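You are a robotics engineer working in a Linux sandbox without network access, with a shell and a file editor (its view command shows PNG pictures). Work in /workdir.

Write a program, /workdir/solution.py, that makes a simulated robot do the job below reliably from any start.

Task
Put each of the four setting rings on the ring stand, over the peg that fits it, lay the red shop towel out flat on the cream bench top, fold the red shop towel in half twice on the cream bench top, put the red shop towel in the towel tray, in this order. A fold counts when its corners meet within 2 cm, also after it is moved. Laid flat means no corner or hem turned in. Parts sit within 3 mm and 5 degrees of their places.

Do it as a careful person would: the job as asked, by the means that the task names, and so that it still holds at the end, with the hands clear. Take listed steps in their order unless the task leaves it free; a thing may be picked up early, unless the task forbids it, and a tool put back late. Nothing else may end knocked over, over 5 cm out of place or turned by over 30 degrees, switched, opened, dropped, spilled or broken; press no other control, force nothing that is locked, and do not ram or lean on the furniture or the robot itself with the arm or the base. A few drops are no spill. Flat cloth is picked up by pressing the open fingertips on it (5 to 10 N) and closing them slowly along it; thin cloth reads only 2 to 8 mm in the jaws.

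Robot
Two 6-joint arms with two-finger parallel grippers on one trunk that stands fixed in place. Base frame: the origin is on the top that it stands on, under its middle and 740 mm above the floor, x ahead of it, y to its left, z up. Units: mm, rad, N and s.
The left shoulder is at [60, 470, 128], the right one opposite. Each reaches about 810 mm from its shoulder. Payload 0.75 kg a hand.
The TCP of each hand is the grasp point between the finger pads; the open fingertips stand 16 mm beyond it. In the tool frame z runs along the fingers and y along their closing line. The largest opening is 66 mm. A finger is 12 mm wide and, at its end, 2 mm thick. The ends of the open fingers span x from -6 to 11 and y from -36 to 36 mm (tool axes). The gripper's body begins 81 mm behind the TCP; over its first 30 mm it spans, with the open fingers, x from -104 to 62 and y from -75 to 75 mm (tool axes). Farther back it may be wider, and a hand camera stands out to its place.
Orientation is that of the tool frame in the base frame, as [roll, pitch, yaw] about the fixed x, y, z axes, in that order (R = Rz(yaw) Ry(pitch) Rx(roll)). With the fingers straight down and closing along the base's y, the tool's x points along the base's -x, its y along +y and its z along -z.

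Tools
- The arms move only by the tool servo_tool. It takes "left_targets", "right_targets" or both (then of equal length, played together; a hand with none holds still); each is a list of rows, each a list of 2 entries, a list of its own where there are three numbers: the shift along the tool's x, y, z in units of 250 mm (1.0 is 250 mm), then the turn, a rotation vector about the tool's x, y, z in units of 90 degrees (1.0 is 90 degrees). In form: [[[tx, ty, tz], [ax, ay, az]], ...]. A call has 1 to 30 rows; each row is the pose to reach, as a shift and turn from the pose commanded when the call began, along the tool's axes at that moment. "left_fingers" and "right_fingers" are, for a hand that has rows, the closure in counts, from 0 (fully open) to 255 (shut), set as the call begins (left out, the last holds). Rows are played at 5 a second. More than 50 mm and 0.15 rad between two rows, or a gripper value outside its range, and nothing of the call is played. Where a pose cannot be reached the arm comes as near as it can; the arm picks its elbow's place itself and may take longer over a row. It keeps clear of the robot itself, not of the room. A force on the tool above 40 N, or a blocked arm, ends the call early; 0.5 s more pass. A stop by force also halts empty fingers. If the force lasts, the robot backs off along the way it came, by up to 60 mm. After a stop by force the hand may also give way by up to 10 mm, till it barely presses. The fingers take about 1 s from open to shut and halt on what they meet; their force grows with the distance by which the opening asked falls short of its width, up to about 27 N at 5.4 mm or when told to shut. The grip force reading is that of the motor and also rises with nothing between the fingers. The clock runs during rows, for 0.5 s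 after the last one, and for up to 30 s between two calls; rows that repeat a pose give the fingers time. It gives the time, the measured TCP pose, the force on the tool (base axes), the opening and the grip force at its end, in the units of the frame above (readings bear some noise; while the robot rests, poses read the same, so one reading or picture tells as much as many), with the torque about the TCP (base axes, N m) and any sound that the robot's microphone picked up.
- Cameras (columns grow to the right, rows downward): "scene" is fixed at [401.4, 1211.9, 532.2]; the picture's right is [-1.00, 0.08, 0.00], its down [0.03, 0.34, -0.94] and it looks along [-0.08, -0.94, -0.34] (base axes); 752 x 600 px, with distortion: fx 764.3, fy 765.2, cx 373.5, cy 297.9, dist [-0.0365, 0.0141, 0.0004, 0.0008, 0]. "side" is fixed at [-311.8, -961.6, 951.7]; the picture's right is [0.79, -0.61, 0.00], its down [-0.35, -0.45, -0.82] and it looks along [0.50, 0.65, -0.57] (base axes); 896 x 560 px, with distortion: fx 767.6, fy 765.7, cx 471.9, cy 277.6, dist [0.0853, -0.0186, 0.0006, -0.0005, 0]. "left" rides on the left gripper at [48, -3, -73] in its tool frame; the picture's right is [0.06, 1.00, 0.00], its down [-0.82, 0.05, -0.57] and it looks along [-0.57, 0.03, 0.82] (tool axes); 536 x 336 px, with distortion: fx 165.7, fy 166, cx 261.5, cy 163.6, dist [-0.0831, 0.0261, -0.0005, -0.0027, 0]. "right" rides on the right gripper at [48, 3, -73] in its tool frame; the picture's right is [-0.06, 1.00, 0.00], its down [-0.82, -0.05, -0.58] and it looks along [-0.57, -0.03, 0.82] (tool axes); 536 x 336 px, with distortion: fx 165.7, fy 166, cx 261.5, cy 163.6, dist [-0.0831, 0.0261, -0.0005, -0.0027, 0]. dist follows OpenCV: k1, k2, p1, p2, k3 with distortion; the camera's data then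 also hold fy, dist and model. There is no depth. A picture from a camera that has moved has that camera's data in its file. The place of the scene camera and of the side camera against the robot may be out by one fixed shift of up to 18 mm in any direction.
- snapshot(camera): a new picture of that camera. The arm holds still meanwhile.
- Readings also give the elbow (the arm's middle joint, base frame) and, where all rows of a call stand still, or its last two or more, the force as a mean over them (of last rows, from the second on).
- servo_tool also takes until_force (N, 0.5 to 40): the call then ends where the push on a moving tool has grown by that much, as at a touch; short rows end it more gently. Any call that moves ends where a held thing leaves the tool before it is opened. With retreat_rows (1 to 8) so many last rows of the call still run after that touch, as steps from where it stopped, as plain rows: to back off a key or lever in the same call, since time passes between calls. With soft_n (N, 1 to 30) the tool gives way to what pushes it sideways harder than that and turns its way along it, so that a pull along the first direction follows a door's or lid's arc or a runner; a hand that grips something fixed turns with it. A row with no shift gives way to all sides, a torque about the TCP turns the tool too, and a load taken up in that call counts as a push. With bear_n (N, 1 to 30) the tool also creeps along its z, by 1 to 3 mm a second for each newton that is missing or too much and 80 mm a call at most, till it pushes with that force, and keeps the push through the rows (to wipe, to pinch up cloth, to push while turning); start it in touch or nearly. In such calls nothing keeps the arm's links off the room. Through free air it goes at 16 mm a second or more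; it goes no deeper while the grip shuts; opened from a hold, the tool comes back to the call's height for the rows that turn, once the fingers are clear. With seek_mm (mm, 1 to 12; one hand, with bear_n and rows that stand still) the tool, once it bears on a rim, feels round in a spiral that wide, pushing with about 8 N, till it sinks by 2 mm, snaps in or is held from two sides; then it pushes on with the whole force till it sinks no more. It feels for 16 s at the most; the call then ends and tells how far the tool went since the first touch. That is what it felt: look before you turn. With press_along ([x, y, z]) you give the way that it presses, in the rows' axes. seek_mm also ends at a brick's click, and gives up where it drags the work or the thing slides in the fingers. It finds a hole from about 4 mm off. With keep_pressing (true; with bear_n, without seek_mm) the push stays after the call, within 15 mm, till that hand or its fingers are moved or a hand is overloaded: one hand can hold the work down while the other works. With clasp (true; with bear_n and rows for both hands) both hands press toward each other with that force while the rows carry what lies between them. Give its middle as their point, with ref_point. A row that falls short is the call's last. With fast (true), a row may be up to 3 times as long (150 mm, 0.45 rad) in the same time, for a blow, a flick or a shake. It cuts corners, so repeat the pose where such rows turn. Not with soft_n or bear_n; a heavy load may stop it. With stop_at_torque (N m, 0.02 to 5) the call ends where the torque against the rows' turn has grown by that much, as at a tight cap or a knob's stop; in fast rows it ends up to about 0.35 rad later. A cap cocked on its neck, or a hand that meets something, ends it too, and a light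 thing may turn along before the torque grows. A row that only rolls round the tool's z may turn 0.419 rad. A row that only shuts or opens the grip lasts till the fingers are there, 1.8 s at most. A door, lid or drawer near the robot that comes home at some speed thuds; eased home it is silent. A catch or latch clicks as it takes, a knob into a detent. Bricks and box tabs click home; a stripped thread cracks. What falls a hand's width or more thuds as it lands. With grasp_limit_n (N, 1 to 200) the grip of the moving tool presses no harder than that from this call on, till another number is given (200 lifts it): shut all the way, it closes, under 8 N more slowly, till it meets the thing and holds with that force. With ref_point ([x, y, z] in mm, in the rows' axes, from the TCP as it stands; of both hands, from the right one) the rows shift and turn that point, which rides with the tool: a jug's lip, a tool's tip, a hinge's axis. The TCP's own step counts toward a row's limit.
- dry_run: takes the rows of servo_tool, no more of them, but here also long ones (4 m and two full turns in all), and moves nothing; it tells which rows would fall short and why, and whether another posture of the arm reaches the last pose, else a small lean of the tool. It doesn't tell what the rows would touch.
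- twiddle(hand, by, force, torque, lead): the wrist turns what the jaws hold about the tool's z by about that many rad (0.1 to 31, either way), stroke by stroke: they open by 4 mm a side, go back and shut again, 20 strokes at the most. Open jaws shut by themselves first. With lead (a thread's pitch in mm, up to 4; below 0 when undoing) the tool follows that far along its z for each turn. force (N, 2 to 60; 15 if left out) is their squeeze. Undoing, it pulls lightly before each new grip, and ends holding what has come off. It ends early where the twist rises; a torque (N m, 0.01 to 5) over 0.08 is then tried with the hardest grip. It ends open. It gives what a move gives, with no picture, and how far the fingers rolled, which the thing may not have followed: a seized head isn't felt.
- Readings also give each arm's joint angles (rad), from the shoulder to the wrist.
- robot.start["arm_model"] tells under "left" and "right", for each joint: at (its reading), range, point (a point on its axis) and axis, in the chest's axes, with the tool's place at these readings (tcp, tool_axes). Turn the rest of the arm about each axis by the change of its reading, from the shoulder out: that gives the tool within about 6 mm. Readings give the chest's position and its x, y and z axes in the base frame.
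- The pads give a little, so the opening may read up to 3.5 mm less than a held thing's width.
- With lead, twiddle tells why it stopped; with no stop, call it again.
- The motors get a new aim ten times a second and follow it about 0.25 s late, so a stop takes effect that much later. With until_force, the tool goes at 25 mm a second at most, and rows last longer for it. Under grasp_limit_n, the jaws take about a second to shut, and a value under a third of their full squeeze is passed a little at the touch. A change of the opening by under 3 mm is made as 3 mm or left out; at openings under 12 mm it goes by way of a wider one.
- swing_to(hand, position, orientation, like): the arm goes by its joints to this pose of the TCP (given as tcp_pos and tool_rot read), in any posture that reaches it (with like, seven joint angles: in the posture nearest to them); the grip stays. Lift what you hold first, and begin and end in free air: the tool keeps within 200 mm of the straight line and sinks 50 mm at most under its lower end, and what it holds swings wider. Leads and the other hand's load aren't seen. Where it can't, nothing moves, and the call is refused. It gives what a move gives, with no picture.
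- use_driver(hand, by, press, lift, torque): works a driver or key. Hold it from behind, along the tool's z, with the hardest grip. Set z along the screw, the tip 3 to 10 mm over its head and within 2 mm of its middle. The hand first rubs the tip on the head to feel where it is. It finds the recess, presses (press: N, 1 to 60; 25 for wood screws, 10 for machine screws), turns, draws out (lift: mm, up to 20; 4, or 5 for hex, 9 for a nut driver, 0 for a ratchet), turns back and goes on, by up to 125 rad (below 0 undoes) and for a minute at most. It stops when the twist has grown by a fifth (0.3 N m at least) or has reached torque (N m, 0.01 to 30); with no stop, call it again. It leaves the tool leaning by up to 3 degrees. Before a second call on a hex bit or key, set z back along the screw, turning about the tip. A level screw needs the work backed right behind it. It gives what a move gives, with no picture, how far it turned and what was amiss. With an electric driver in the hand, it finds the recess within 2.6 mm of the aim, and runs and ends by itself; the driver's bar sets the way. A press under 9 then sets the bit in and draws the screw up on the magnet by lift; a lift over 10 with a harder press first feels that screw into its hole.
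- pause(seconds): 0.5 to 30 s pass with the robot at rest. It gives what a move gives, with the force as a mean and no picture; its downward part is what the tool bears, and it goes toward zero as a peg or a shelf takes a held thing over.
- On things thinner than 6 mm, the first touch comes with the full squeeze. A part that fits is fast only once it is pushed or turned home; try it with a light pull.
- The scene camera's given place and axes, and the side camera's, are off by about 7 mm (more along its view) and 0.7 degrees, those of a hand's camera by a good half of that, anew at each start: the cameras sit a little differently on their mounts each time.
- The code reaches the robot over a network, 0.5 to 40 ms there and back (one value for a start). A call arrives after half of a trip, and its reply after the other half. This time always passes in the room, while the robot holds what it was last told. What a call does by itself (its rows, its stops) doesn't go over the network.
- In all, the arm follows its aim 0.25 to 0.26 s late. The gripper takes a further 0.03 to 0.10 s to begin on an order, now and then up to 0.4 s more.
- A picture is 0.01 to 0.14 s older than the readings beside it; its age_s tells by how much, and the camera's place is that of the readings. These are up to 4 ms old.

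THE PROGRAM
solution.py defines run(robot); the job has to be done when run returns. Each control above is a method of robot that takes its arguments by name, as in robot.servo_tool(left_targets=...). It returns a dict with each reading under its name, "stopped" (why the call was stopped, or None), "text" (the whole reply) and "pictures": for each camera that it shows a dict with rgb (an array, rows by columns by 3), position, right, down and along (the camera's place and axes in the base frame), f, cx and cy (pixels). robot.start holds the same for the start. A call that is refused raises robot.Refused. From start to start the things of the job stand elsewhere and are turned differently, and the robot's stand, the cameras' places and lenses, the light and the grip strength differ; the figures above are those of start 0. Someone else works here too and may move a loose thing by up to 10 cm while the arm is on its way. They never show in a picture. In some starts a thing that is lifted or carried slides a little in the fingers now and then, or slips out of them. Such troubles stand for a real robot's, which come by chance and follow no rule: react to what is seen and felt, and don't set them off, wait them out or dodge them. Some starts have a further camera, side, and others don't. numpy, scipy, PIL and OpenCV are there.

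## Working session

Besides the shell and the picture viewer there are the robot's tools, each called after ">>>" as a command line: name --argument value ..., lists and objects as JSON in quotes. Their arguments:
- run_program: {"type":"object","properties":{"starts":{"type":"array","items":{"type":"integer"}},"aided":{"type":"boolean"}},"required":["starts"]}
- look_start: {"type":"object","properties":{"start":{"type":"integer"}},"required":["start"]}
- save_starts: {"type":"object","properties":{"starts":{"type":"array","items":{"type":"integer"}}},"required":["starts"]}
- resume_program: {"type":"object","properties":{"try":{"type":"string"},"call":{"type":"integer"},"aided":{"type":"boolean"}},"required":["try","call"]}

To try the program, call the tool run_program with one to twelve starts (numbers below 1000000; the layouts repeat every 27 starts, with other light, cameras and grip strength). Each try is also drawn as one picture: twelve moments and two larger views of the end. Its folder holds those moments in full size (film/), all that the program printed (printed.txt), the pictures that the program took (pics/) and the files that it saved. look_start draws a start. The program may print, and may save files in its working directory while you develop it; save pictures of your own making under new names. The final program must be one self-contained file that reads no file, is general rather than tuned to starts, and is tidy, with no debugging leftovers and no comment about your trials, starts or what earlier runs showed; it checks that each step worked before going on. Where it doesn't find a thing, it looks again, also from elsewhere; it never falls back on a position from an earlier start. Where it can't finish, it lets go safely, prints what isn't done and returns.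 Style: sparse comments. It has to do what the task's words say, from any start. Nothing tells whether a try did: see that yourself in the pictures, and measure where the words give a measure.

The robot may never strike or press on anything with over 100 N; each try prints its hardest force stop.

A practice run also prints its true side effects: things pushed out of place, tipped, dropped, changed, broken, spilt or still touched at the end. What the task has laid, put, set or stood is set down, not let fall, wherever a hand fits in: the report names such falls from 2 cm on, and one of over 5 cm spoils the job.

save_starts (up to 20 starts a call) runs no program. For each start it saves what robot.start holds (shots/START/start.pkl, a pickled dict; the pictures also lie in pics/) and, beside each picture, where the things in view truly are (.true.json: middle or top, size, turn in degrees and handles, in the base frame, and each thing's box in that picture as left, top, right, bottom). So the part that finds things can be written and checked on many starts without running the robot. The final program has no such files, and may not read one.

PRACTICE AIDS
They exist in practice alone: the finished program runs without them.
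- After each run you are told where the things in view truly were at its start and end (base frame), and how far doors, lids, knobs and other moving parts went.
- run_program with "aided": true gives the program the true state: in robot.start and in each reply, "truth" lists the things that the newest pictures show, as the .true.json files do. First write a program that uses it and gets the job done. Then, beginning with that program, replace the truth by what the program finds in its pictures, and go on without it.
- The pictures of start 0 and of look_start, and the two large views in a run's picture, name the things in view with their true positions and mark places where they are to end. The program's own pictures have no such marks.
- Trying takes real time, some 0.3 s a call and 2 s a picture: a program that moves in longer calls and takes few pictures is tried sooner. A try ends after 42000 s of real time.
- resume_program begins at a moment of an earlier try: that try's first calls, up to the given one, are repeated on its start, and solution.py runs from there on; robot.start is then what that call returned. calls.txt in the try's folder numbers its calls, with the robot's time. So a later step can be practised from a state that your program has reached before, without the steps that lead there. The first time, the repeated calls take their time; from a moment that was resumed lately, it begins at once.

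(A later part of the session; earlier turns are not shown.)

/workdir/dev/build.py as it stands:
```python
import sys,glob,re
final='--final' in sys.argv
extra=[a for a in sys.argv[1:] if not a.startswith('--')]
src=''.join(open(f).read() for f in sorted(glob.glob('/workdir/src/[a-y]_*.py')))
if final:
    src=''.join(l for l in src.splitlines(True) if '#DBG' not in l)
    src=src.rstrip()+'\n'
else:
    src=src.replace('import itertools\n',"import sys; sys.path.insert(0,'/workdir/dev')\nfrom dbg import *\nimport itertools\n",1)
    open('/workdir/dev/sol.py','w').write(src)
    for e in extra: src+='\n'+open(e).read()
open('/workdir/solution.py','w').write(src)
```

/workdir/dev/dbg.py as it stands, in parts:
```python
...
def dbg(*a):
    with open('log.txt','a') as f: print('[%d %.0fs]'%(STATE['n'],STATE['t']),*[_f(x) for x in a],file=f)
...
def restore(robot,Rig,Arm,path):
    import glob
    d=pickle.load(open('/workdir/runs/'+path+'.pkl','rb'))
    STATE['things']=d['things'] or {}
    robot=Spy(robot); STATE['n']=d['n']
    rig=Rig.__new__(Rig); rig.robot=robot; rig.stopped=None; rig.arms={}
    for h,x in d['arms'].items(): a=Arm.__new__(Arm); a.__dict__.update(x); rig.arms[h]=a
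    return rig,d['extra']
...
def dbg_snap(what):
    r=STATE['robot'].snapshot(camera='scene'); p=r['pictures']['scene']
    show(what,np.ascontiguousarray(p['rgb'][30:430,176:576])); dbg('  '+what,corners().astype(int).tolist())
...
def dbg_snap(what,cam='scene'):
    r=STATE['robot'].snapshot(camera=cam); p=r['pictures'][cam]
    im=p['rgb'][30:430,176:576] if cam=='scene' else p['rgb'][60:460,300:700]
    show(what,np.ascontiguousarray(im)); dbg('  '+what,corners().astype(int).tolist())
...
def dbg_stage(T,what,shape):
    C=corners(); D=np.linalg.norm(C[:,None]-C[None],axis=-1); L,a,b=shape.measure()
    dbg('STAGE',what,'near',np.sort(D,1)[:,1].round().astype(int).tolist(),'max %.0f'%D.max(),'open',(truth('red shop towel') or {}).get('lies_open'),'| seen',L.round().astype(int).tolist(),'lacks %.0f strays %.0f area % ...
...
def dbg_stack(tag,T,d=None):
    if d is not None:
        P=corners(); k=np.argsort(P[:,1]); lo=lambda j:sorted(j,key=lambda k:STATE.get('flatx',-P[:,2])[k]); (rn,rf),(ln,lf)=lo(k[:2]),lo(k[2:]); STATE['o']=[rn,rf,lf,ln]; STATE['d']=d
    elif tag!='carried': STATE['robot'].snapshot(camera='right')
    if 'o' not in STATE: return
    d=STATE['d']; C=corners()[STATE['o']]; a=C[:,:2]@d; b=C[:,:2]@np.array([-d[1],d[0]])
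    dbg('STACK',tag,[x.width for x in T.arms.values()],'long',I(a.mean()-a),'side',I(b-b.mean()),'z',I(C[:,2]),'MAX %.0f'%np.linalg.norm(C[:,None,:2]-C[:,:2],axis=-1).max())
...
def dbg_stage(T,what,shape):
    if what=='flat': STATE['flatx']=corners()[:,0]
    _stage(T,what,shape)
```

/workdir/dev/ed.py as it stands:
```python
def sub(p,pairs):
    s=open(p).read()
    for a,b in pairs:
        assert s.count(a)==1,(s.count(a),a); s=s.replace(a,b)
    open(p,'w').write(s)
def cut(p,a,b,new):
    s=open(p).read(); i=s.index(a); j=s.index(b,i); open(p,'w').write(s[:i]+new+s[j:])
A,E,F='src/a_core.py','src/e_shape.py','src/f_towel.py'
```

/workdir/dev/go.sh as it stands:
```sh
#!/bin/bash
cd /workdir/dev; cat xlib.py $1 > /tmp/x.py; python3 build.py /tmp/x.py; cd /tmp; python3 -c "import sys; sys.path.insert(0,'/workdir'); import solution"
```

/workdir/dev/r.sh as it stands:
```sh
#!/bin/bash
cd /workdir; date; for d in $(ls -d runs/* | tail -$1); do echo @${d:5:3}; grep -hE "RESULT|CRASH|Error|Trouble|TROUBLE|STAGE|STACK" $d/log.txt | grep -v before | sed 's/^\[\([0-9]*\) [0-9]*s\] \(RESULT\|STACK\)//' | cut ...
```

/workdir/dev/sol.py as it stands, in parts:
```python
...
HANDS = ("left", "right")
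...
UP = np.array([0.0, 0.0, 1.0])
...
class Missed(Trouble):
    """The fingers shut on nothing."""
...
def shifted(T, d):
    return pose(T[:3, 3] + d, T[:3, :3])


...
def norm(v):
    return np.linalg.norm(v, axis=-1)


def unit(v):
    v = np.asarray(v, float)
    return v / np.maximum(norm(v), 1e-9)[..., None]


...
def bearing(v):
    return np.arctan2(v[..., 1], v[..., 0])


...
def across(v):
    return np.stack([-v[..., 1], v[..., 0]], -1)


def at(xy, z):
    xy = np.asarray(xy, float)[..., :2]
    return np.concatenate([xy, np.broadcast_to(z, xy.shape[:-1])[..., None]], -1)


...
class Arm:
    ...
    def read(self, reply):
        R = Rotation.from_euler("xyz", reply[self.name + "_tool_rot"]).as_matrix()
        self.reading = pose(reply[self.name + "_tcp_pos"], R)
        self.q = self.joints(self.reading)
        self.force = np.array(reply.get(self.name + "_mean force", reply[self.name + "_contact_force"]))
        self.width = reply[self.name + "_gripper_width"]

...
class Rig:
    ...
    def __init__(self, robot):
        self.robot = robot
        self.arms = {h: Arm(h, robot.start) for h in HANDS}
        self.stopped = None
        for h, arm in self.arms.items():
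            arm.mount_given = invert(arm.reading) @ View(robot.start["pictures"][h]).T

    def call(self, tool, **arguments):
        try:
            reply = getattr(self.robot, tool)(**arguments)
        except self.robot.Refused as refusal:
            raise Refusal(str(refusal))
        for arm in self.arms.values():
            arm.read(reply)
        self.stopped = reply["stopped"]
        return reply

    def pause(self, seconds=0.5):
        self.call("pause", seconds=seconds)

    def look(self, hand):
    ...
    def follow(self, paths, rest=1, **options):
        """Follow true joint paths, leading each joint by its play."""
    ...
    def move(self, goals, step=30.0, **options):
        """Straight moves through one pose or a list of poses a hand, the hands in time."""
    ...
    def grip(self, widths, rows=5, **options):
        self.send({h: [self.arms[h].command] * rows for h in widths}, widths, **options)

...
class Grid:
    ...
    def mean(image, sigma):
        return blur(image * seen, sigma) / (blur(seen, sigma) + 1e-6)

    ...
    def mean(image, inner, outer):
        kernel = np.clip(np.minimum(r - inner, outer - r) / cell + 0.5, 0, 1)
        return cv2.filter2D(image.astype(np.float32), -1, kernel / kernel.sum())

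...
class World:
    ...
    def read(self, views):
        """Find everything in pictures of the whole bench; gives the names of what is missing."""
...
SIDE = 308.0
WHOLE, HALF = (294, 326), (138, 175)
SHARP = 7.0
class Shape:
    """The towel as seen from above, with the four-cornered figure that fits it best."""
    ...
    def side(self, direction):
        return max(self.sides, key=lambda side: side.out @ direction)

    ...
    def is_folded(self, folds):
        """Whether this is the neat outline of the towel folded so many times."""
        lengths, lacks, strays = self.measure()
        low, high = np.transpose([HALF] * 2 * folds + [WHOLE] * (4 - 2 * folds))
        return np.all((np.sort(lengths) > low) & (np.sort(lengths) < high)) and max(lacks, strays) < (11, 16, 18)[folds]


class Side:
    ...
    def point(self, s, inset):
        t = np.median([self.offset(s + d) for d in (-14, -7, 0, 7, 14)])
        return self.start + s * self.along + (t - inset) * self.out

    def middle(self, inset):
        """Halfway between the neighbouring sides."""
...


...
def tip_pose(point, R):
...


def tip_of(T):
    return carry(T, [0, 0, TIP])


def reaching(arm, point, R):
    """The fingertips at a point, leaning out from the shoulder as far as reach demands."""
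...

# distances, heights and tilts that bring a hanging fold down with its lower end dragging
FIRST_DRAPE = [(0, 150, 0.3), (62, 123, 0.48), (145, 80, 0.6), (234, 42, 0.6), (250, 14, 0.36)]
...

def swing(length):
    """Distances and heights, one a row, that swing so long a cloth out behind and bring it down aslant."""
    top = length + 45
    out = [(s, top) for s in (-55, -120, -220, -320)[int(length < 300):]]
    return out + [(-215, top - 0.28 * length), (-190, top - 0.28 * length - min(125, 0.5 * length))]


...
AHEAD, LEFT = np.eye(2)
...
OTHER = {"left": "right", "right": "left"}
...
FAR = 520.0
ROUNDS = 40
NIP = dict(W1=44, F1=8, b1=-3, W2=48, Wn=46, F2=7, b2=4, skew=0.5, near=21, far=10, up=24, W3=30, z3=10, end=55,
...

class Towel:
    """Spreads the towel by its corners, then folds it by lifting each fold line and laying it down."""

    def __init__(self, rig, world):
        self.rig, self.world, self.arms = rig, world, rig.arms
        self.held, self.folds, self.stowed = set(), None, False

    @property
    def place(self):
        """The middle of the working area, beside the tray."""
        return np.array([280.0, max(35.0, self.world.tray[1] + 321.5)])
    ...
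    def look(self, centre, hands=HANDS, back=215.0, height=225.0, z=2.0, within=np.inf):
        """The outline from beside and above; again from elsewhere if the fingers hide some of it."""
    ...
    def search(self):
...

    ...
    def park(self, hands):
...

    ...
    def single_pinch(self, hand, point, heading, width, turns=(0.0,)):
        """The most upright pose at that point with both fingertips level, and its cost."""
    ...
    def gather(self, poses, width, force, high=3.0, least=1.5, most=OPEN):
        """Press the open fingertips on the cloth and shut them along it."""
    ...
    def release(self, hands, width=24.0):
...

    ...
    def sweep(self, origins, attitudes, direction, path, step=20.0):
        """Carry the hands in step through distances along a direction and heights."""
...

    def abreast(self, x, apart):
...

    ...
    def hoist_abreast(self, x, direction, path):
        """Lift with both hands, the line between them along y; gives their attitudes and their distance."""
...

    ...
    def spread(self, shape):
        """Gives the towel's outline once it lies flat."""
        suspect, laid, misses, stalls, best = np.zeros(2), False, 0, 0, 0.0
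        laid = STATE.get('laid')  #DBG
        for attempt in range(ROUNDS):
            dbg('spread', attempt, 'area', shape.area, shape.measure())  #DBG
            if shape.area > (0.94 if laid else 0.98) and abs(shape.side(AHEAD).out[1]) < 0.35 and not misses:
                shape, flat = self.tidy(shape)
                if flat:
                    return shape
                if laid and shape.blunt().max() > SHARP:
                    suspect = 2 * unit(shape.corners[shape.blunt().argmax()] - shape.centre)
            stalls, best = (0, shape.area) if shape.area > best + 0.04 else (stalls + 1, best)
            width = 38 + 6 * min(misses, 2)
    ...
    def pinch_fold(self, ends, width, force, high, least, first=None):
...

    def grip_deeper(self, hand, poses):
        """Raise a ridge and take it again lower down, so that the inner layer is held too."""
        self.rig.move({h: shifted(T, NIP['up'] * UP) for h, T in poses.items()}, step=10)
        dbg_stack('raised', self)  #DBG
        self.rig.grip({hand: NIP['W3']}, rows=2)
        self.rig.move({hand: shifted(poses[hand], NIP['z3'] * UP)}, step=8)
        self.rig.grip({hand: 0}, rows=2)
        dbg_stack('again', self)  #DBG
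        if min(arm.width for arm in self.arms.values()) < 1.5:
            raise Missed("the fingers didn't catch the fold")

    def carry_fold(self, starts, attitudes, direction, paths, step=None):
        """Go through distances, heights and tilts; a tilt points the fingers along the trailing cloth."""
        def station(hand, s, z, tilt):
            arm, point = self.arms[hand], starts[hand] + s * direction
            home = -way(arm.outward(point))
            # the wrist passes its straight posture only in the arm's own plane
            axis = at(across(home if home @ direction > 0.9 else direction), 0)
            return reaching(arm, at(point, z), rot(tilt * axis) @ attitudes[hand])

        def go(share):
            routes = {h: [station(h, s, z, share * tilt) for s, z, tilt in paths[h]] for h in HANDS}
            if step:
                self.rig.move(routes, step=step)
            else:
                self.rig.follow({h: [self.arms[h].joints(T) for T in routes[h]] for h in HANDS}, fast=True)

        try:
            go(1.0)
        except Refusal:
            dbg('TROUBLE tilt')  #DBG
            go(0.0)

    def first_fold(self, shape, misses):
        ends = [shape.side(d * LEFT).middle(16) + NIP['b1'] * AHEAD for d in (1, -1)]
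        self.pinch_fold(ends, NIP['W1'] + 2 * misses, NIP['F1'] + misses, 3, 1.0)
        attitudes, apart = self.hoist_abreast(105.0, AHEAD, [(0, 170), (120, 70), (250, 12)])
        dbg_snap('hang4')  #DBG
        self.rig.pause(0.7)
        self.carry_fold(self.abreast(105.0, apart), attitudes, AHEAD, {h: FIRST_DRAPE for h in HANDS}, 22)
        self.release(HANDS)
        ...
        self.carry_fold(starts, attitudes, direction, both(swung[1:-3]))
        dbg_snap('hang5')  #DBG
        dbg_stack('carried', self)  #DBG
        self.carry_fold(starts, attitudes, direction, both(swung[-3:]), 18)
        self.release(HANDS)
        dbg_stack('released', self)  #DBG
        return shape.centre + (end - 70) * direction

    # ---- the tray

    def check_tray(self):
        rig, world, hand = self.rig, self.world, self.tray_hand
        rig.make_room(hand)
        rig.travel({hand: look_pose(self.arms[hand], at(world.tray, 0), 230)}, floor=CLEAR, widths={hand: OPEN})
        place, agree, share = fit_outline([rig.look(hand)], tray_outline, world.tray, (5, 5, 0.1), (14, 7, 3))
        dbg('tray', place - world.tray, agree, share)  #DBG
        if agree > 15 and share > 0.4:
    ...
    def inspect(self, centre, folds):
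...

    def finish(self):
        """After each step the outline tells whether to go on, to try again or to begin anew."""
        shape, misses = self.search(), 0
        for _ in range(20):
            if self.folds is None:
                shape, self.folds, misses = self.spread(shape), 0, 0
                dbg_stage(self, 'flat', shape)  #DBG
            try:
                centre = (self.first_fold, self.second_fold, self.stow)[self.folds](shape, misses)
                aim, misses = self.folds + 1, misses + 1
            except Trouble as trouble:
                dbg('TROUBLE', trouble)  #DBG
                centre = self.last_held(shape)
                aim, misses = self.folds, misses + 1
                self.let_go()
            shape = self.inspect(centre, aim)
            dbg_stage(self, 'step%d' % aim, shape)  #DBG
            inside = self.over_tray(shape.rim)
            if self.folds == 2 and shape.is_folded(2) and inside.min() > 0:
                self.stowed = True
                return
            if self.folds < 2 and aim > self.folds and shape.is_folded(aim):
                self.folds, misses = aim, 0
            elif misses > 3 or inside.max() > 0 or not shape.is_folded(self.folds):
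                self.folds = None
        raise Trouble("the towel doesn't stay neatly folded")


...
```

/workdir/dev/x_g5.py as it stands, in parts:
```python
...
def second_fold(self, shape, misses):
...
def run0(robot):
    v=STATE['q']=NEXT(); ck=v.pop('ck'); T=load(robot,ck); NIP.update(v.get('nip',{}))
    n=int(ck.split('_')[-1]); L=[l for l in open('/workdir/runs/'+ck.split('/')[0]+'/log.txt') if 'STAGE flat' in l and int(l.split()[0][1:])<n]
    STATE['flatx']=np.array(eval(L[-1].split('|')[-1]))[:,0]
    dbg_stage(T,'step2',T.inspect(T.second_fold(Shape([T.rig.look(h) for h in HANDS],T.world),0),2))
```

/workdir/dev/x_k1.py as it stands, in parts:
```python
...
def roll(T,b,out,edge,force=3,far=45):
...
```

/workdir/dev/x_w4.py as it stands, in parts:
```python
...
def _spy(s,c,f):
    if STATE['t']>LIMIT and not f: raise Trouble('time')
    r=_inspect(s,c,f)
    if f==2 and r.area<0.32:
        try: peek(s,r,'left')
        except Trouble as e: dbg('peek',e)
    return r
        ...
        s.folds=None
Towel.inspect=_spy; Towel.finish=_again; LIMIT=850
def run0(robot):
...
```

>>> resume_program --try "138_start256" --call 229 --aided true

```text
start 256: the program ran to its end; ended at 404 s after 57 calls; force stops 0; side effects: none; picture: runs/142_start256/film.png
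truly, at the start (base frame, mm): ring stand middle [579.0, 304.0, 21.0], turned -146.0 degrees; tiny setting ring middle [404.0, -546.0, 8.0], turned -106.0 degrees; small setting ring middle [540.0, -369.0, 8.0], turned -37.0 degrees; middle setting ring middle [526.0, -223.0, 8.0], turned -151.0 degrees; large setting ring middle [652.0, -296.0, 8.0], turned -109.0 degrees; red shop towel middle [265.0, 337.0, 17.0], its own corners [[238.0, 333.0, 1.0], [201.0, 272.0, 7.0], [188.0, 291.0, 29.0], [381.0, 425.0, 1.0]], 24% lying open; cream bench top top [335.0, 30.0, 0.0], turned -90.0 degrees; towel tray top [320.0, -320.0, 4.0], turned -90.0 degrees; towel tray middle [320.0, -320.0, 15.0], turned -90.0 degrees
truly, at the end (base frame, mm): ring stand middle [579.0, 304.0, 21.0], turned -146.0 degrees; tiny setting ring middle [404.0, -546.0, 8.0], turned -106.0 degrees; small setting ring middle [540.0, -369.0, 8.0], turned -37.0 degrees; middle setting ring middle [526.0, -223.0, 8.0], turned -151.0 degrees; large setting ring middle [652.0, -296.0, 8.0], turned -109.0 degrees; red shop towel middle [294.0, 55.0, 4.0], its own corners [[211.0, 121.0, 7.0], [222.0, 122.0, 1.0], [222.0, 136.0, 2.0], [224.0, 137.0, 5.0]], 28% lying open; cream bench top top [335.0, 30.0, 0.0], turned -90.0 degrees; towel tray top [320.0, -320.0, 4.0], turned -90.0 degrees; towel tray middle [320.0, -320.0, 15.0], turned -90.0 degrees
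```

```bash
cd /workdir && bash dev/r.sh 2 | grep -v -E "raised|again" | sed 's/\[[0-9.]*, [0-9.]*\] long//' | awk '!/^ hang/ || c++%4==0'
```

```text
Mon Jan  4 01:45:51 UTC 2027
@141
 hang  [-29,0,9,19] side [5,8,1,-14] z [32,27,38,52] MAX 51
 soft/1.0/0.4/1.9s  [-1,7,2,-7] side [7,9,-2,-14] z [1,2,3,3] MAX 27
 low/1.0/0.4/2.0s  [-5,10,3,-8] side [6,9,-1,-14] z [1,1,3,3] MAX 29
 up/0.8/0.3/1.8s  [-7,8,3,-5] side [2,10,0,-11] z [1,1,3,3] MAX 25
 soft/0.5/0.4/1.8s  [-6,6,4,-5] side [1,7,0,-9] z [1,2,3,4] MAX 19
 released  [-6,7,4,-5] side [1,7,1,-10] z [1,2,3,4] MAX 21
[305 448s] STAGE step2 near [7, 10, 11, 7] max 21 open 0.28 | seen [150, 166, 167, 155] lacks 13 strays 13 area 0.271 | [[223, 126, 2], [217, 113, 1],
@142
 hang  [-7,-4,7,5] side [7,3,1,-11] z [27,20,27,41] MAX 22
 soft/1.0/0.4/1.8s  [-4,5,5,-6] side [4,2,2,-8] z [1,2,5,6] MAX 15
 low/1.0/0.4/2.2s  [-5,6,4,-6] side [9,0,0,-9] z [1,2,5,5] MAX 18
 up/0.8/0.3/1.7s  [-8,7,7,-6] side [2,3,4,-8] z [1,1,4,6] MAX 18
 soft/0.5/0.4/1.8s  [-7,7,8,-7] side [2,2,4,-8] z [1,2,5,6] MAX 20
 released  [-7,7,8,-8] side [2,2,4,-9] z [1,2,5,7] MAX 21
[286 404s] STAGE step2 near [13, 13, 4, 4] max 21 open 0.28 | seen [161, 172, 158, 149] lacks 14 strays 21 area 0.270 | [[211, 121, 7], [222, 122, 1],
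```

```bash
cd /workdir && cat > dev/stk.py <<'EOF'
import sys,re,glob,numpy as np
A=[]
for d in sorted(sum([glob.glob('runs/%s_*'%a) for a in sys.argv[1:]],[])):
    for l in open(d+'/log.txt').read().splitlines():
        g=lambda k:np.array(eval(re.search(k+r' (\S+)',l)[1]))
        if 'STACK before' in l: b=np.r_[g('long')*[-1,-1,1,1]-156,g('side')]; h=None
        if 'STACK carried' in l and h is None: h=np.r_[g(' z').mean()-g(' z'),g('side')]
        if 'STACK released' in l: r=np.r_[g('long'),g('side')]
        if '  pinched' in l: C=np.array(eval(l.split('pinched')[1]))[:,:2]; p=np.linalg.norm(C[:,None]-C,axis=-1).max()
        if 'STACK stowed' in l: A.append([b,h,r,np.r_[g('long'),g('side')]]); mx=lambda v:np.hypot(v[:4,None]-v[:4],v[4:,None]-v[4:]).max(); print('%s %.0f>%.0f>%.0f'%(d[-3:],mx(r),p,mx(A[-1][3])),end='; ')
A=np.array(A); np.set_printoptions(precision=1,suppress=True); print(); print(np.median(A,0)); print(1.5*np.median(abs(A-np.median(A,0)),0))
for bias in (0,2,3,4,5):
    for rot in (0,2,3,4):
        M=[mx(a[2]+np.r_[bias*np.array([1,1,-1,-1]),-rot*np.array([1,1,-1,-1])]) for a in A]; print(bias,rot,'%.1f %.0f'%(np.mean(M),np.sum(np.array(M)>20)),end=' | ')
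    print()
EOF
python3 dev/stk.py 138; python3 dev/stk.py 128 129 | head -9
```

```text
199 25>28>28; 199 22>19>11; 237 20>18>12; 253 20>16>8; 256 21>14>7; 256 14>14>8; 264 14>15>9; 264 8>9>8; 280 22>19>10; 280 32>31>18; 283 16>15>10; 291 13>13>9; 
[[ 0.   1.5  1.   0.5 -2.   1.   2.  -2. ]
 [-0.1  4.2  2.  -4.2  0.   0.   3.  -3.5]
 [-9.5  3.   5.5  2.   1.   2.   2.  -5.5]
 [-4.   2.   1.5  1.5  0.5  0.5  2.  -1. ]]
[[1.5 2.2 1.5 2.2 1.5 2.2 1.5 3.8]
 [1.7 2.2 2.6 2.1 3.  3.  3.  4.5]
 [3.8 2.2 3.  3.  3.8 4.5 3.  3.8]
 [3.  1.5 0.8 0.8 3.  3.8 1.5 1.5]]
0 0 19.0 6 | 0 2 18.7 5 | 0 3 18.9 5 | 0 4 19.2 5 | 
2 0 17.4 4 | 2 2 17.0 4 | 2 3 17.1 5 | 2 4 17.6 5 | 
3 0 17.3 3 | 3 2 16.7 3 | 3 3 16.8 3 | 3 4 17.2 5 | 
4 0 17.4 3 | 4 2 16.9 3 | 4 3 16.8 4 | 4 4 17.3 4 | 
5 0 17.8 3 | 5 2 17.3 4 | 5 3 17.3 4 | 5 4 17.6 4 | 
122 24>21>22; 123 31>31>18; 124 18>17>12; 124 18>17>9; 125 22>19>8; 127 9>8>4; 127 36>36>11; 128 27>25>12; 130 35>33>7; 145 17>18>14; 156 19>17>15; 183 43>44>18; 
[[  0.    1.    0.5   0.5  -2.    1.5   2.5  -2. ]
 [  2.1   5.6   1.6 -11.2   1.    4.5   3.5 -10. ]
 [-11.    4.5   6.    0.    3.    2.    0.   -9. ]
 [ -3.    1.    1.5   0.    0.5   3.    0.   -3.5]]
[[ 3.8  3.   2.2  2.2  3.   3.8  3.8  3.8]
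 [ 2.2  4.3  5.4  2.4  6.   3.   5.2  3.8]
 [ 8.2  6.   4.5  1.5 11.2  4.5  4.5  4.5]
 [ 2.2  3.   2.2  2.2  5.2  1.5  3.   5.2]]
```

```bash
cd /workdir && cat > dev/stk2.py <<'EOF'
import sys,re,glob,numpy as np,itertools
A=[]
for d in sorted(sum([glob.glob('runs/%s_*'%a) for a in sys.argv[1:]],[])):
    for l in open(d+'/log.txt').read().splitlines():
        g=lambda k:np.array(eval(re.search(k+r' (\S+)',l)[1]))
        if 'STACK released' in l and g('MAX')<27: A.append(np.r_[g('long'),g('side')])
mx=lambda v:np.hypot(v[:4,None]-v[:4],v[4:,None]-v[4:]).max()
H,I=np.array([1,1,-1,-1]),np.array([-1,1,1,-1]); R=[]
for b,r,i in itertools.product(range(-4,7),range(-4,5),range(-4,5)):
    M=np.array([mx(a+np.r_[b*H,-r*H-i*I]) for a in A]); R.append((np.mean(M**3)**(1/3),b,r,i,np.sort(M).round().astype(int).tolist()))
print(np.mean(A,0).round(1),np.std(A,0).round(1))
for r in sorted(R)[:2]+[r for r in R if r[1:4]==(0,0,0)]: print(*r)
EOF
python3 dev/stk2.py 138; cat dev/x_g2.py | head -30
```

```text
[-9.3  2.2  4.5  2.7  2.5  1.9  0.4 -4.9] [3.  2.7 4.4 2.6 3.8 3.8 3.5 3.7]
16.281474519863334 3 2 0 [9, 12, 12, 13, 13, 14, 14, 16, 18, 18, 19, 20, 22]
16.34347804933471 4 2 0 [11, 12, 12, 13, 14, 14, 14, 16, 17, 18, 19, 20, 22]
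19.181297742627997 0 0 0 [8, 13, 14, 14, 16, 20, 20, 20, 21, 21, 22, 22, 25]
def stack(tag,o,d):
    STATE['robot'].snapshot(camera='right'); C=corners()[o]; a=C[:,:2]@d; b=C[:,:2]@across(d)
    dbg('RESULT',tag,'long',I(a.mean()-a),'side',I(b-b.mean()),'z',I(C[:,2]),'MAX %.0f'%norm(C[:,None,:2]-C[:,:2]).max(),'top',truth('red shop towel')['top_z'])
def peek(T,p,tag,hd=-0.9,h='left',dist=95):
    arm=T.arms[h]; back=arm.true
    eye=p-dist*way(hd); R=attitude(hd,0.6); G=pose(at(eye,0)-R@arm.mount[:3,3],R); G=shifted(G,(32-tip_of(G)[2])*UP)
    T.rig.travel({h:G},floor=90,widths={h:OPEN}); dbg_hand(tag,h,at(p-[0,30],8),80,3)
    T.rig.travel({h:back},floor=90)
def squeegee(T,s,inset=22,F=1,w=24,start=50,P=10):
    crease,edge=s.side(-LEFT),s.side(-AHEAD); d=edge.along; inward=across(d)
    pin=crease.point(35,14); a=edge.point(edge.length-start,inset)
    poses={'left':tip_pose(at(a,0),attitude(bearing(d),0.7)),'right':tip_pose(at(pin,0),attitude(bearing(-d),0.6))}
    dbg('RESULT gap',hand_gap(*poses.values()))
    T.hover(poses,np.array([w,50]),14,3); T.bear({'right':50},P,8,keep_pressing=True); T.bear({'left':w},F,6); dbg_pinch('sq0',T.rig,poses); dbg_snap('sq')
    T.bear({'left':w},F,16,{'left':-d*(edge.length-start+5)}); dbg_pinch('sq1',T.rig,poses); T.withdraw(HANDS)
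def settle(T,s,h=70,far=120):
    hand,crease=T.tray_hand,s.side(-LEFT); T.park([OTHER[hand]])
    P=T.single_pinch(hand,crease.middle(3),bearing(crease.along),28)[1]; first=tip_of(P)[:2]
    T.gather({hand: tip_pose(at(first, 0), rot(0.25 * at(crease.along, 0)) @ P[:3, :3])}, 28, 7, 6)
    T.sweep({hand:first},{hand:P[:3,:3]},crease.out,[(10,h),(far/2,h*0.8),(far,14)],14); T.release([hand])
def run0(robot):
    v=NEXT(); ck=v.pop('ck'); T=load(robot,ck); rig=T.rig
    s=Shape([rig.look(h) for h in HANDS],T.world,5); d=-LEFT; o=v.get('o',[0,1,2,3]); stack('start',o,d)
    for op,p in v['ops']:
        if op=='peek': peek(T,s.side(-AHEAD).point(20,0),'peek',**p); continue
        globals()[op](T,s,**p); stack('%s %s'%(op,p),o,d); s=T.inspect(corners()[:,:2].mean(0)+[75,-75],2)
```

```bash
cd /workdir && python3 - <<'EOF'
s=open('dev/x_g5.py').read()
s=s[:s.index("    dbg_stage(T,'step2'")]+'''    s=T.inspect(T.second_fold(Shape([T.rig.look(h) for h in HANDS],T.world),0),2); dbg_stage(T,'step2',s)
    if 'settle' not in v: return
    hand,crease=T.tray_hand,s.side(-LEFT); T.park([OTHER[hand]])
    P=T.single_pinch(hand,crease.middle(3),bearing(crease.along),28)[1]; first=tip_of(P)[:2]
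    T.gather({hand: tip_pose(at(first, 0), rot(0.25 * at(crease.along, 0)) @ P[:3, :3])}, 28, 7, 6); dbg_stack('pinched',T)
    for p in v['settle']:
        T.sweep({hand:first},{hand:P[:3,:3]},crease.out,p,14); dbg_stack(str(p[-1]),T)
    T.release([hand]); dbg_stack('end',T)
'''
open('dev/x_g5.py','w').write(s)
EOF
bash dev/go.sh x_g5.py; cat > /tmp/queue.txt <<'EOF'
ck='138_start226/ck_251',end=30,land=[('soft',0,0.4)],settle=[[(10,45),(25,75)],[(60,75)],[(100,45),(140,14)]]
ck='138_start256/ck_229',end=30,land=[('old',0,0)],settle=[[(10,45),(10,100)],[(40,100)],[(100,50),(140,14)]]
EOF
```

```text
(no output)
```

>>> resume_program --try "138_start226" --call 251 --aided true

```text
start 226: the program ran to its end; ended at 438 s after 46 calls; force stops 0; side effects: none; picture: runs/143_start226/film.png
truly, at the start (base frame, mm): ring stand middle [523.0, 306.0, 21.0], turned 7.0 degrees; tiny setting ring middle [628.0, -235.0, 8.0], turned -108.0 degrees; small setting ring middle [564.0, -315.0, 8.0], turned 28.0 degrees; middle setting ring middle [498.0, -215.0, 8.0], turned 88.0 degrees; large setting ring middle [581.0, -113.0, 8.0], turned 62.0 degrees; red shop towel middle [303.0, 429.0, 20.0], its own corners [[286.0, 424.0, 1.0], [237.0, 378.0, 16.0], [253.0, 390.0, 19.0], [338.0, 532.0, 1.0]], 22% lying open; cream bench top top [335.0, 30.0, 0.0], turned -90.0 degrees; towel tray top [320.0, -320.0, 4.0], turned -90.0 degrees; towel tray middle [320.0, -320.0, 15.0], turned -90.0 degrees
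truly, at the end (base frame, mm): ring stand middle [591.0, 311.0, 21.0], turned 7.0 degrees; tiny setting ring middle [628.0, -235.0, 8.0], turned -108.0 degrees; small setting ring middle [564.0, -315.0, 8.0], turned 28.0 degrees; middle setting ring middle [498.0, -215.0, 8.0], turned 88.0 degrees; large setting ring middle [593.0, -113.0, 8.0], turned 62.0 degrees; red shop towel middle [307.0, -95.0, 4.0], its own corners [[229.0, -24.0, 1.0], [226.0, -39.0, 1.0], [221.0, -31.0, 4.0], [226.0, -25.0, 2.0]], 26% lying open; cream bench top top [335.0, 30.0, 0.0], turned -90.0 degrees; towel tray top [320.0, -320.0, 4.0], turned -90.0 degrees; towel tray middle [320.0, -320.0, 15.0], turned -90.0 degrees
```

>>> resume_program --try "138_start256" --call 229 --aided true

```text
start 256: the program ran to its end; ended at 387 s after 46 calls; force stops 0; side effects: none; picture: runs/144_start256/film.png
truly, at the start (base frame, mm): ring stand middle [579.0, 304.0, 21.0], turned -146.0 degrees; tiny setting ring middle [404.0, -546.0, 8.0], turned -106.0 degrees; small setting ring middle [540.0, -369.0, 8.0], turned -37.0 degrees; middle setting ring middle [526.0, -223.0, 8.0], turned -151.0 degrees; large setting ring middle [652.0, -296.0, 8.0], turned -109.0 degrees; red shop towel middle [265.0, 337.0, 17.0], its own corners [[238.0, 333.0, 1.0], [201.0, 272.0, 7.0], [188.0, 291.0, 29.0], [381.0, 425.0, 1.0]], 24% lying open; cream bench top top [335.0, 30.0, 0.0], turned -90.0 degrees; towel tray top [320.0, -320.0, 4.0], turned -90.0 degrees; towel tray middle [320.0, -320.0, 15.0], turned -90.0 degrees
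truly, at the end (base frame, mm): ring stand middle [579.0, 304.0, 21.0], turned -146.0 degrees; tiny setting ring middle [404.0, -546.0, 8.0], turned -106.0 degrees; small setting ring middle [540.0, -369.0, 8.0], turned -37.0 degrees; middle setting ring middle [526.0, -223.0, 8.0], turned -151.0 degrees; large setting ring middle [652.0, -296.0, 8.0], turned -109.0 degrees; red shop towel middle [301.0, -92.0, 4.0], its own corners [[223.0, -18.0, 8.0], [229.0, -28.0, 1.0], [223.0, -17.0, 2.0], [226.0, -14.0, 4.0]], 26% lying open; cream bench top top [335.0, 30.0, 0.0], turned -90.0 degrees; towel tray top [320.0, -320.0, 4.0], turned -90.0 degrees; towel tray middle [320.0, -320.0, 15.0], turned -90.0 degrees
```

```bash
cd /workdir && bash dev/r.sh 2 | grep -v -E "raised|again" | sed 's/\[[0-9.]*, \([0-9.]*\)\] long/\1/'
```

```text
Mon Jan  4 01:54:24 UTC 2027
@143
 hang 3.8 [-8,-11,3,17] side [-1,6,1,-7] z [28,24,26,36] MAX 31
 soft/0.0/0.4/1.8s 3.8 [-10,5,4,0] side [0,5,1,-5] z [1,1,2,4] MAX 16
 released 23.8 [-9,5,4,1] side [0,4,0,-5] z [1,1,2,4] MAX 15
[281 414s] STAGE step2 near [4, 12, 6, 4] max 15 open 0.26 | seen [151, 161, 158, 155] lacks 6 strays 3 area 0.259 | [[212, 126, 1], [208, 112, 1], [2
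 pinched 3.2 [-9,6,5,-1] side [0,4,1,-5] z [1,1,2,4] MAX 15
 (25, 75) 3.2 [-10,5,4,0] side [0,4,0,-5] z [1,1,2,4] MAX 16
 (60, 75) 3.2 [-9,6,5,-1] side [0,4,1,-4] z [1,1,2,4] MAX 16
 (140, 14) 3.2 [-9,6,5,-1] side [0,4,1,-5] z [1,1,2,4] MAX 15
 end 24.2 [-9,6,5,-1] side [0,4,1,-5] z [1,1,2,4] MAX 15
@144
 hang 3.7 [-9,-8,9,9] side [0,0,1,-2] z [32,25,28,36] MAX 19
 old/0.0/0.0/1.7s 3.7 [-9,2,6,2] side [4,-2,0,-3] z [1,2,4,8] MAX 16
 released 23.8 [-9,1,7,1] side [4,-2,0,-3] z [1,2,4,8] MAX 16
[259 364s] STAGE step2 near [6, 13, 6, 6] max 17 open 0.26 | seen [155, 157, 159, 155] lacks 5 strays 4 area 0.262 | [[215, 130, 8], [222, 119, 1], [2
 pinched 3.4 [-9,2,5,1] side [4,-2,0,-2] z [1,2,4,8] MAX 15
 (10, 100) 3.4 [-9,2,6,1] side [4,-2,1,-2] z [1,3,4,7] MAX 15
 (40, 100) 3.4 [-8,1,6,1] side [4,-2,1,-2] z [1,3,4,7] MAX 14
 (140, 14) 3.4 [-8,1,6,1] side [4,-2,1,-2] z [1,2,4,8] MAX 14
 end 24.5 [-9,2,5,1] side [4,-2,1,-2] z [1,2,4,8] MAX 14
```

```bash
cd /workdir && for d in runs/138_*; do grep -h "STAGE step1" $d/log.txt | sed "s/.*near/${d: -3}/; s/max [0-9]* open [0-9.]*//; s/| \[\[.*//; s/ area.*//" | uniq -w10; done | sort -t'[' -k2 -n | cut -c1-100; grep -h "STAGE flat" runs/138_*/log.txt | python3 -c "
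import sys,re,numpy as np
for l in sys.stdin:
    C=np.array(eval(l.split('|')[-1])); print(re.search(r'open \S+',l)[0],np.linalg.norm((C-np.roll(C,1,0))[:,:2],axis=1).round().astype(int),np.linalg.norm((C[:2]-C[2:])[:,:2],axis=1).round().astype(int),C[:,2],re.search(r'lacks \d+ strays \d+',l)[0])"; grep -h TROUBLE runs/138_*/log.txt | sed 's/.*TROUBLE//; s/[0-9.]\+/N/g' | cut -c1-150 | sort | uniq -c | sort -rn
```

```text
229 [2, 6, 6, 2]  | seen [154, 314, 156, 314] lacks 5 strays 3
256 [2, 5, 5, 2]  | seen [152, 313, 157, 313] lacks 4 strays 3
283 [3, 5, 5, 3]  | seen [156, 311, 159, 316] lacks 5 strays 3
199 [4, 4, 8, 8]  | seen [152, 309, 155, 309] lacks 6 strays 7
237 [4, 6, 6, 4]  | seen [158, 313, 158, 315] lacks 5 strays 3
280 [4, 6, 6, 4]  | seen [155, 311, 159, 313] lacks 7 strays 4
283 [4, 6, 6, 4]  | seen [159, 314, 158, 311] lacks 6 strays 3
199 [5, 5, 21, 21]  | seen [153, 312, 159, 315] lacks 10 strays 10
202 [5, 8, 8, 5]  | seen [157, 314, 159, 317] lacks 3 strays 2
253 [6, 6, 4, 4]  | seen [159, 312, 157, 314] lacks 6 strays 2
226 [7, 7, 4, 4]  | seen [158, 313, 158, 312] lacks 3 strays 2
264 [7, 4, 4, 7]  | seen [152, 313, 159, 313] lacks 5 strays 5
264 [7, 5, 5, 7]  | seen [158, 314, 157, 316] lacks 4 strays 2
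264 [7, 8, 8, 7]  | seen [159, 315, 159, 314] lacks 5 strays 2
280 [8, 8, 23, 23]  | seen [157, 312, 157, 314] lacks 5 strays 2
256 [9, 12, 12, 9]  | seen [157, 318, 157, 314] lacks 7 strays 5
291 [10, 5, 5, 10]  | seen [158, 314, 158, 310] lacks 5 strays 3
237 [13, 12, 12, 13]  | seen [158, 318, 159, 310] lacks 10 strays 9
283 [27, 27, 9, 9]  | seen [158, 314, 151, 311] lacks 5 strays 4
229 [34, 34, 14, 14]  | seen [156, 324, 156, 311] lacks 14 strays 13
open 0.96 [302 306 308 307] [432 433] [5 1 4 1] lacks 7 strays 9
open 0.99 [311 311 314 311] [441 441] [4 1 1 1] lacks 4 strays 5
open 1.00 [308 316 315 313] [443 442] [1 3 2 9] lacks 4 strays 3
open 0.99 [314 313 313 315] [443 444] [1 3 1 1] lacks 3 strays 3
open 0.98 [308 309 314 317] [440 443] [1 1 1 1] lacks 5 strays 5
open 1.00 [313 312 316 315] [445 443] [1 3 2 1] lacks 3 strays 2
open 1.00 [309 313 315 313] [443 441] [5 2 2 1] lacks 4 strays 3
open 0.98 [312 306 301 311] [436 433] [14  1  7  1] lacks 7 strays 5
open 0.99 [311 314 309 309] [437 442] [1 1 6 1] lacks 5 strays 4
open 0.99 [309 312 315 318] [443 444] [1 2 1 1] lacks 5 strays 4
open 0.99 [314 316 310 313] [445 441] [ 5  1 14  1] lacks 6 strays 4
open 0.99 [311 314 315 316] [443 445] [8 2 5 1] lacks 4 strays 2
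open 0.98 [304 313 314 310] [441 436] [ 6  1 10  1] lacks 5 strays 5
open 1.00 [311 315 313 309] [441 441] [1 1 1 6] lacks 5 strays 4
open 0.98 [306 307 315 314] [441 437] [2 3 3 1] lacks 6 strays 5
open 0.99 [304 313 314 314] [441 440] [4 3 5 1] lacks 5 strays 6
open 0.98 [308 316 314 307] [439 441] [ 6  1  1 10] lacks 3 strays 4
open 0.99 [314 314 312 308] [444 439] [1 1 9 1] lacks 4 strays 3
      7  the fingers didn't catch the towel
      2  the towel is out of reach
      1  the wrist can't follow that way
      1  stopped in row N (right hand): the held thing left the tool; the commanded pose is now the measured one
      1  stopped in row N (left hand): the held thing left the tool; the commanded pose is now the measured one
      1  stopped (right hand): the held thing left the tool; the commanded pose is now the measured one
      1  stopped (left hand): the held thing left the tool; the commanded pose is now the measured one
```

```bash
cd /workdir && cp -r src src_bak138 && cat > /tmp/e.py <<'EOF'
import sys,re; sys.path.insert(0,'dev')
from ed import *
cut(F,"ROUNDS = 40","\n\nclass Towel","PATIENCE = 9000.0\n")
cut(F,"    def grip_deeper","    # ---- the tray",'''    def grip_deeper(self, hand, poses):
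        """Raise a ridge and take it again lower down, so that the inner layer is held too."""
        self.rig.move({h: shifted(T, 24 * UP) for h, T in poses.items()}, step=10)
        dbg_stack('raised', self)  #DBG
        self.rig.grip({hand: 30}, rows=2)
        self.rig.move({hand: shifted(poses[hand], 10 * UP)}, step=8)
        self.rig.grip({hand: 0}, rows=2)
        dbg_stack('again', self)  #DBG
        [self.rig.look(h) for h in HANDS]  #DBG
        if min(arm.width for arm in self.arms.values()) < 1.5:
            raise Missed("the fingers didn't catch the fold")

    def land_fold(self, ends, attitudes, direction, tilted, higher=()):
        """Swing a hanging fold out behind and lay it down; the tilted fingers point along it."""
        def routes(path):
            return {h: [reaching(arm, at(ends[h] + s * direction, z + 14 * (h in higher and z > 30)),
                                 rot(0.4 * min(h in tilted, -s / 140) * at(across(direction), 0)) @ attitudes[h])
                        for s, z in path] for h, arm in self.arms.items()}

        self.rig.move(routes(DRAPE[:1]), step=18)
        self.rig.pause(0.7)
        dbg_snap('hang5')  #DBG
        if higher: dbg_stack('carried', self)  #DBG
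        self.rig.follow({h: list(map(self.arms[h].joints, route)) for h, route in routes(DRAPE[1:-2]).items()}, fast=True)
        self.rig.move(routes(DRAPE[-2:]), step=18)
        self.release(HANDS)

    def first_fold(self, shape, misses):
        self.pinch_fold([shape.side(d * LEFT).middle(16) - 4 * AHEAD for d in (1, -1)], 44 + 2 * misses, 8 + misses, 3, 1.0)
        attitudes, apart = self.hoist_abreast(358.0, AHEAD, DRAPE)
        self.land_fold(self.abreast(358.0, apart), attitudes, AHEAD, HANDS)
        return self.place + 10 * AHEAD

    def second_fold(self, shape, misses):
        hand, other, edge, crease = self.tray_hand, OTHER[self.tray_hand], shape.side(-AHEAD), shape.side(AHEAD)
        direction = unit(edge.point(edge.length - 25, 0) - edge.point(25, 0))
        # the half that comes to lie below loses some length in the bend
        inward, near = across(direction), edge.middle(21) - 7 * direction
        far = near + inward * ((crease.middle(10) - near) @ inward)
        widths = np.array([46 if h == hand else 48 for h in HANDS])
        dbg_stack('before', self, direction)  #DBG
        poses = self.pinch_fold((near, far), widths + misses, 8 + misses, 4, 1.5, hand)
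        self.grip_deeper(hand, poses)
        starts, attitudes = {hand: near, other: far + 5 * inward}, {h: T[:3, :3] for h, T in poses.items()}
        self.rig.move({h: [reaching(self.arms[h], at(p, z + 14 * (h == other)), attitudes[h]) for z in (40, 100, 165)]
                       for h, p in starts.items()}, step=18)
        travel = ((self.place - near) @ direction + 30) * direction
        self.land_fold({h: p + travel for h, p in starts.items()}, attitudes, direction, [other], [other])
        dbg_stack('released', self)  #DBG
        return shape.centre + travel - 75 * direction

''')
sub(F,[("        for attempt in range(ROUNDS):\n            dbg('spread', attempt, 'area'","        while self.rig.time < PATIENCE:\n            dbg('spread', 0, 'area'"),
("        for _ in range(20):\n            if self.folds is None:","        while self.rig.time < PATIENCE + 500:\n            if self.folds is None:")])
sub(A,[("        self.stopped = None\n","        self.stopped, self.time = None, 0.0\n"),('''        self.stopped = reply["stopped"]''','''        self.stopped, self.time = reply["stopped"], reply["time"]''')])
cut(E,"# distances, heights and tilts","\n\ndef swing",'''# distances and heights that swing a hanging fold out and bring it down with its lower end dragging
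DRAPE = [(-190, 160), (-260, 160), (-160, 115), (-90, 80), (-45, 55), (-12, 30), (0, 14)]
''')
sub(E,[("WHOLE, HALF = (294, 326), (138, 175)","WHOLE, HALF = (294, 323), (142, 169)"),("(11, 16, 18)[folds]","(11, 12.5, 12.5)[folds]")])
sub('dev/dbg.py',[("rig.stopped=None;","rig.stopped=None; rig.time=0;")])
EOF
python3 /tmp/e.py; cat dev/x_k3.py; bash dev/go.sh x_k3.py; grep -h "STAGE flat" -A2 runs/138_start226/log.txt runs/128_start12[2-5]/log.txt | grep checkpoint | head -3; grep -h "STAGE flat" runs/138_*/log.txt runs/12[89]_*/log.txt | sed 's/.*seen//; s/lacks.*//' | tr -d '[],' | tr ' ' '\n' | sort -n | uniq -c | tail -5 | tr '\n' ' '
```

```text
def run0(robot):
    v=NEXT(); T=load(robot,v.pop('ck')); s=Shape([T.rig.look(h) for h in HANDS],T.world)
    for op in v['ops']:
        if isinstance(op,dict): NIP.update(op)
        elif op in (1,2,3): s=T.inspect((T.first_fold,T.second_fold,T.stow)[op-1](s,0),op); dbg_stage(T,'step%d'%op,s)
[234 337s] checkpoint 234 00:11:59
[815 1395s] checkpoint 815 22:02:42
[642 1079s] checkpoint 642 21:48:56
     21 313       7 314       6 315       3 316       2 318 
```

```bash
cd /workdir && printf "ck='138_start226/ck_234',ops=[1]\nck='138_start226/ck_251',ops=[2]\n" > /tmp/queue.txt; python3 dev/fake.py; sed -i 's/LIMIT=850/LIMIT=380/; s/if f==2 and r.area<0.32:/if 0:/' dev/x_w4.py; bash dev/go.sh x_w4.py
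```

```text
ck='138_start226/ck_234',ops=[1] -> {'stretch': 528.94, 'spin': 1.21, 'pitch': 1.0, 'gap': 21.26, 'room': 57.36, 'low': 37.62, 'limit': 0.46, 'roll': 0.36} -1].q))
                                                 ^^^^^^^^^^^
AttributeError: 'View' object has no attribute 'q'
 
ck='138_start226/ck_251',ops=[2] -> {'stretch': 589.08, 'spin': 1.97, 'pitch': 0.43, 'gap': 19.53, 'room': 50.19, 'low': 32.65, 'limit': 0.1, 'roll': 0.28} ok 
```

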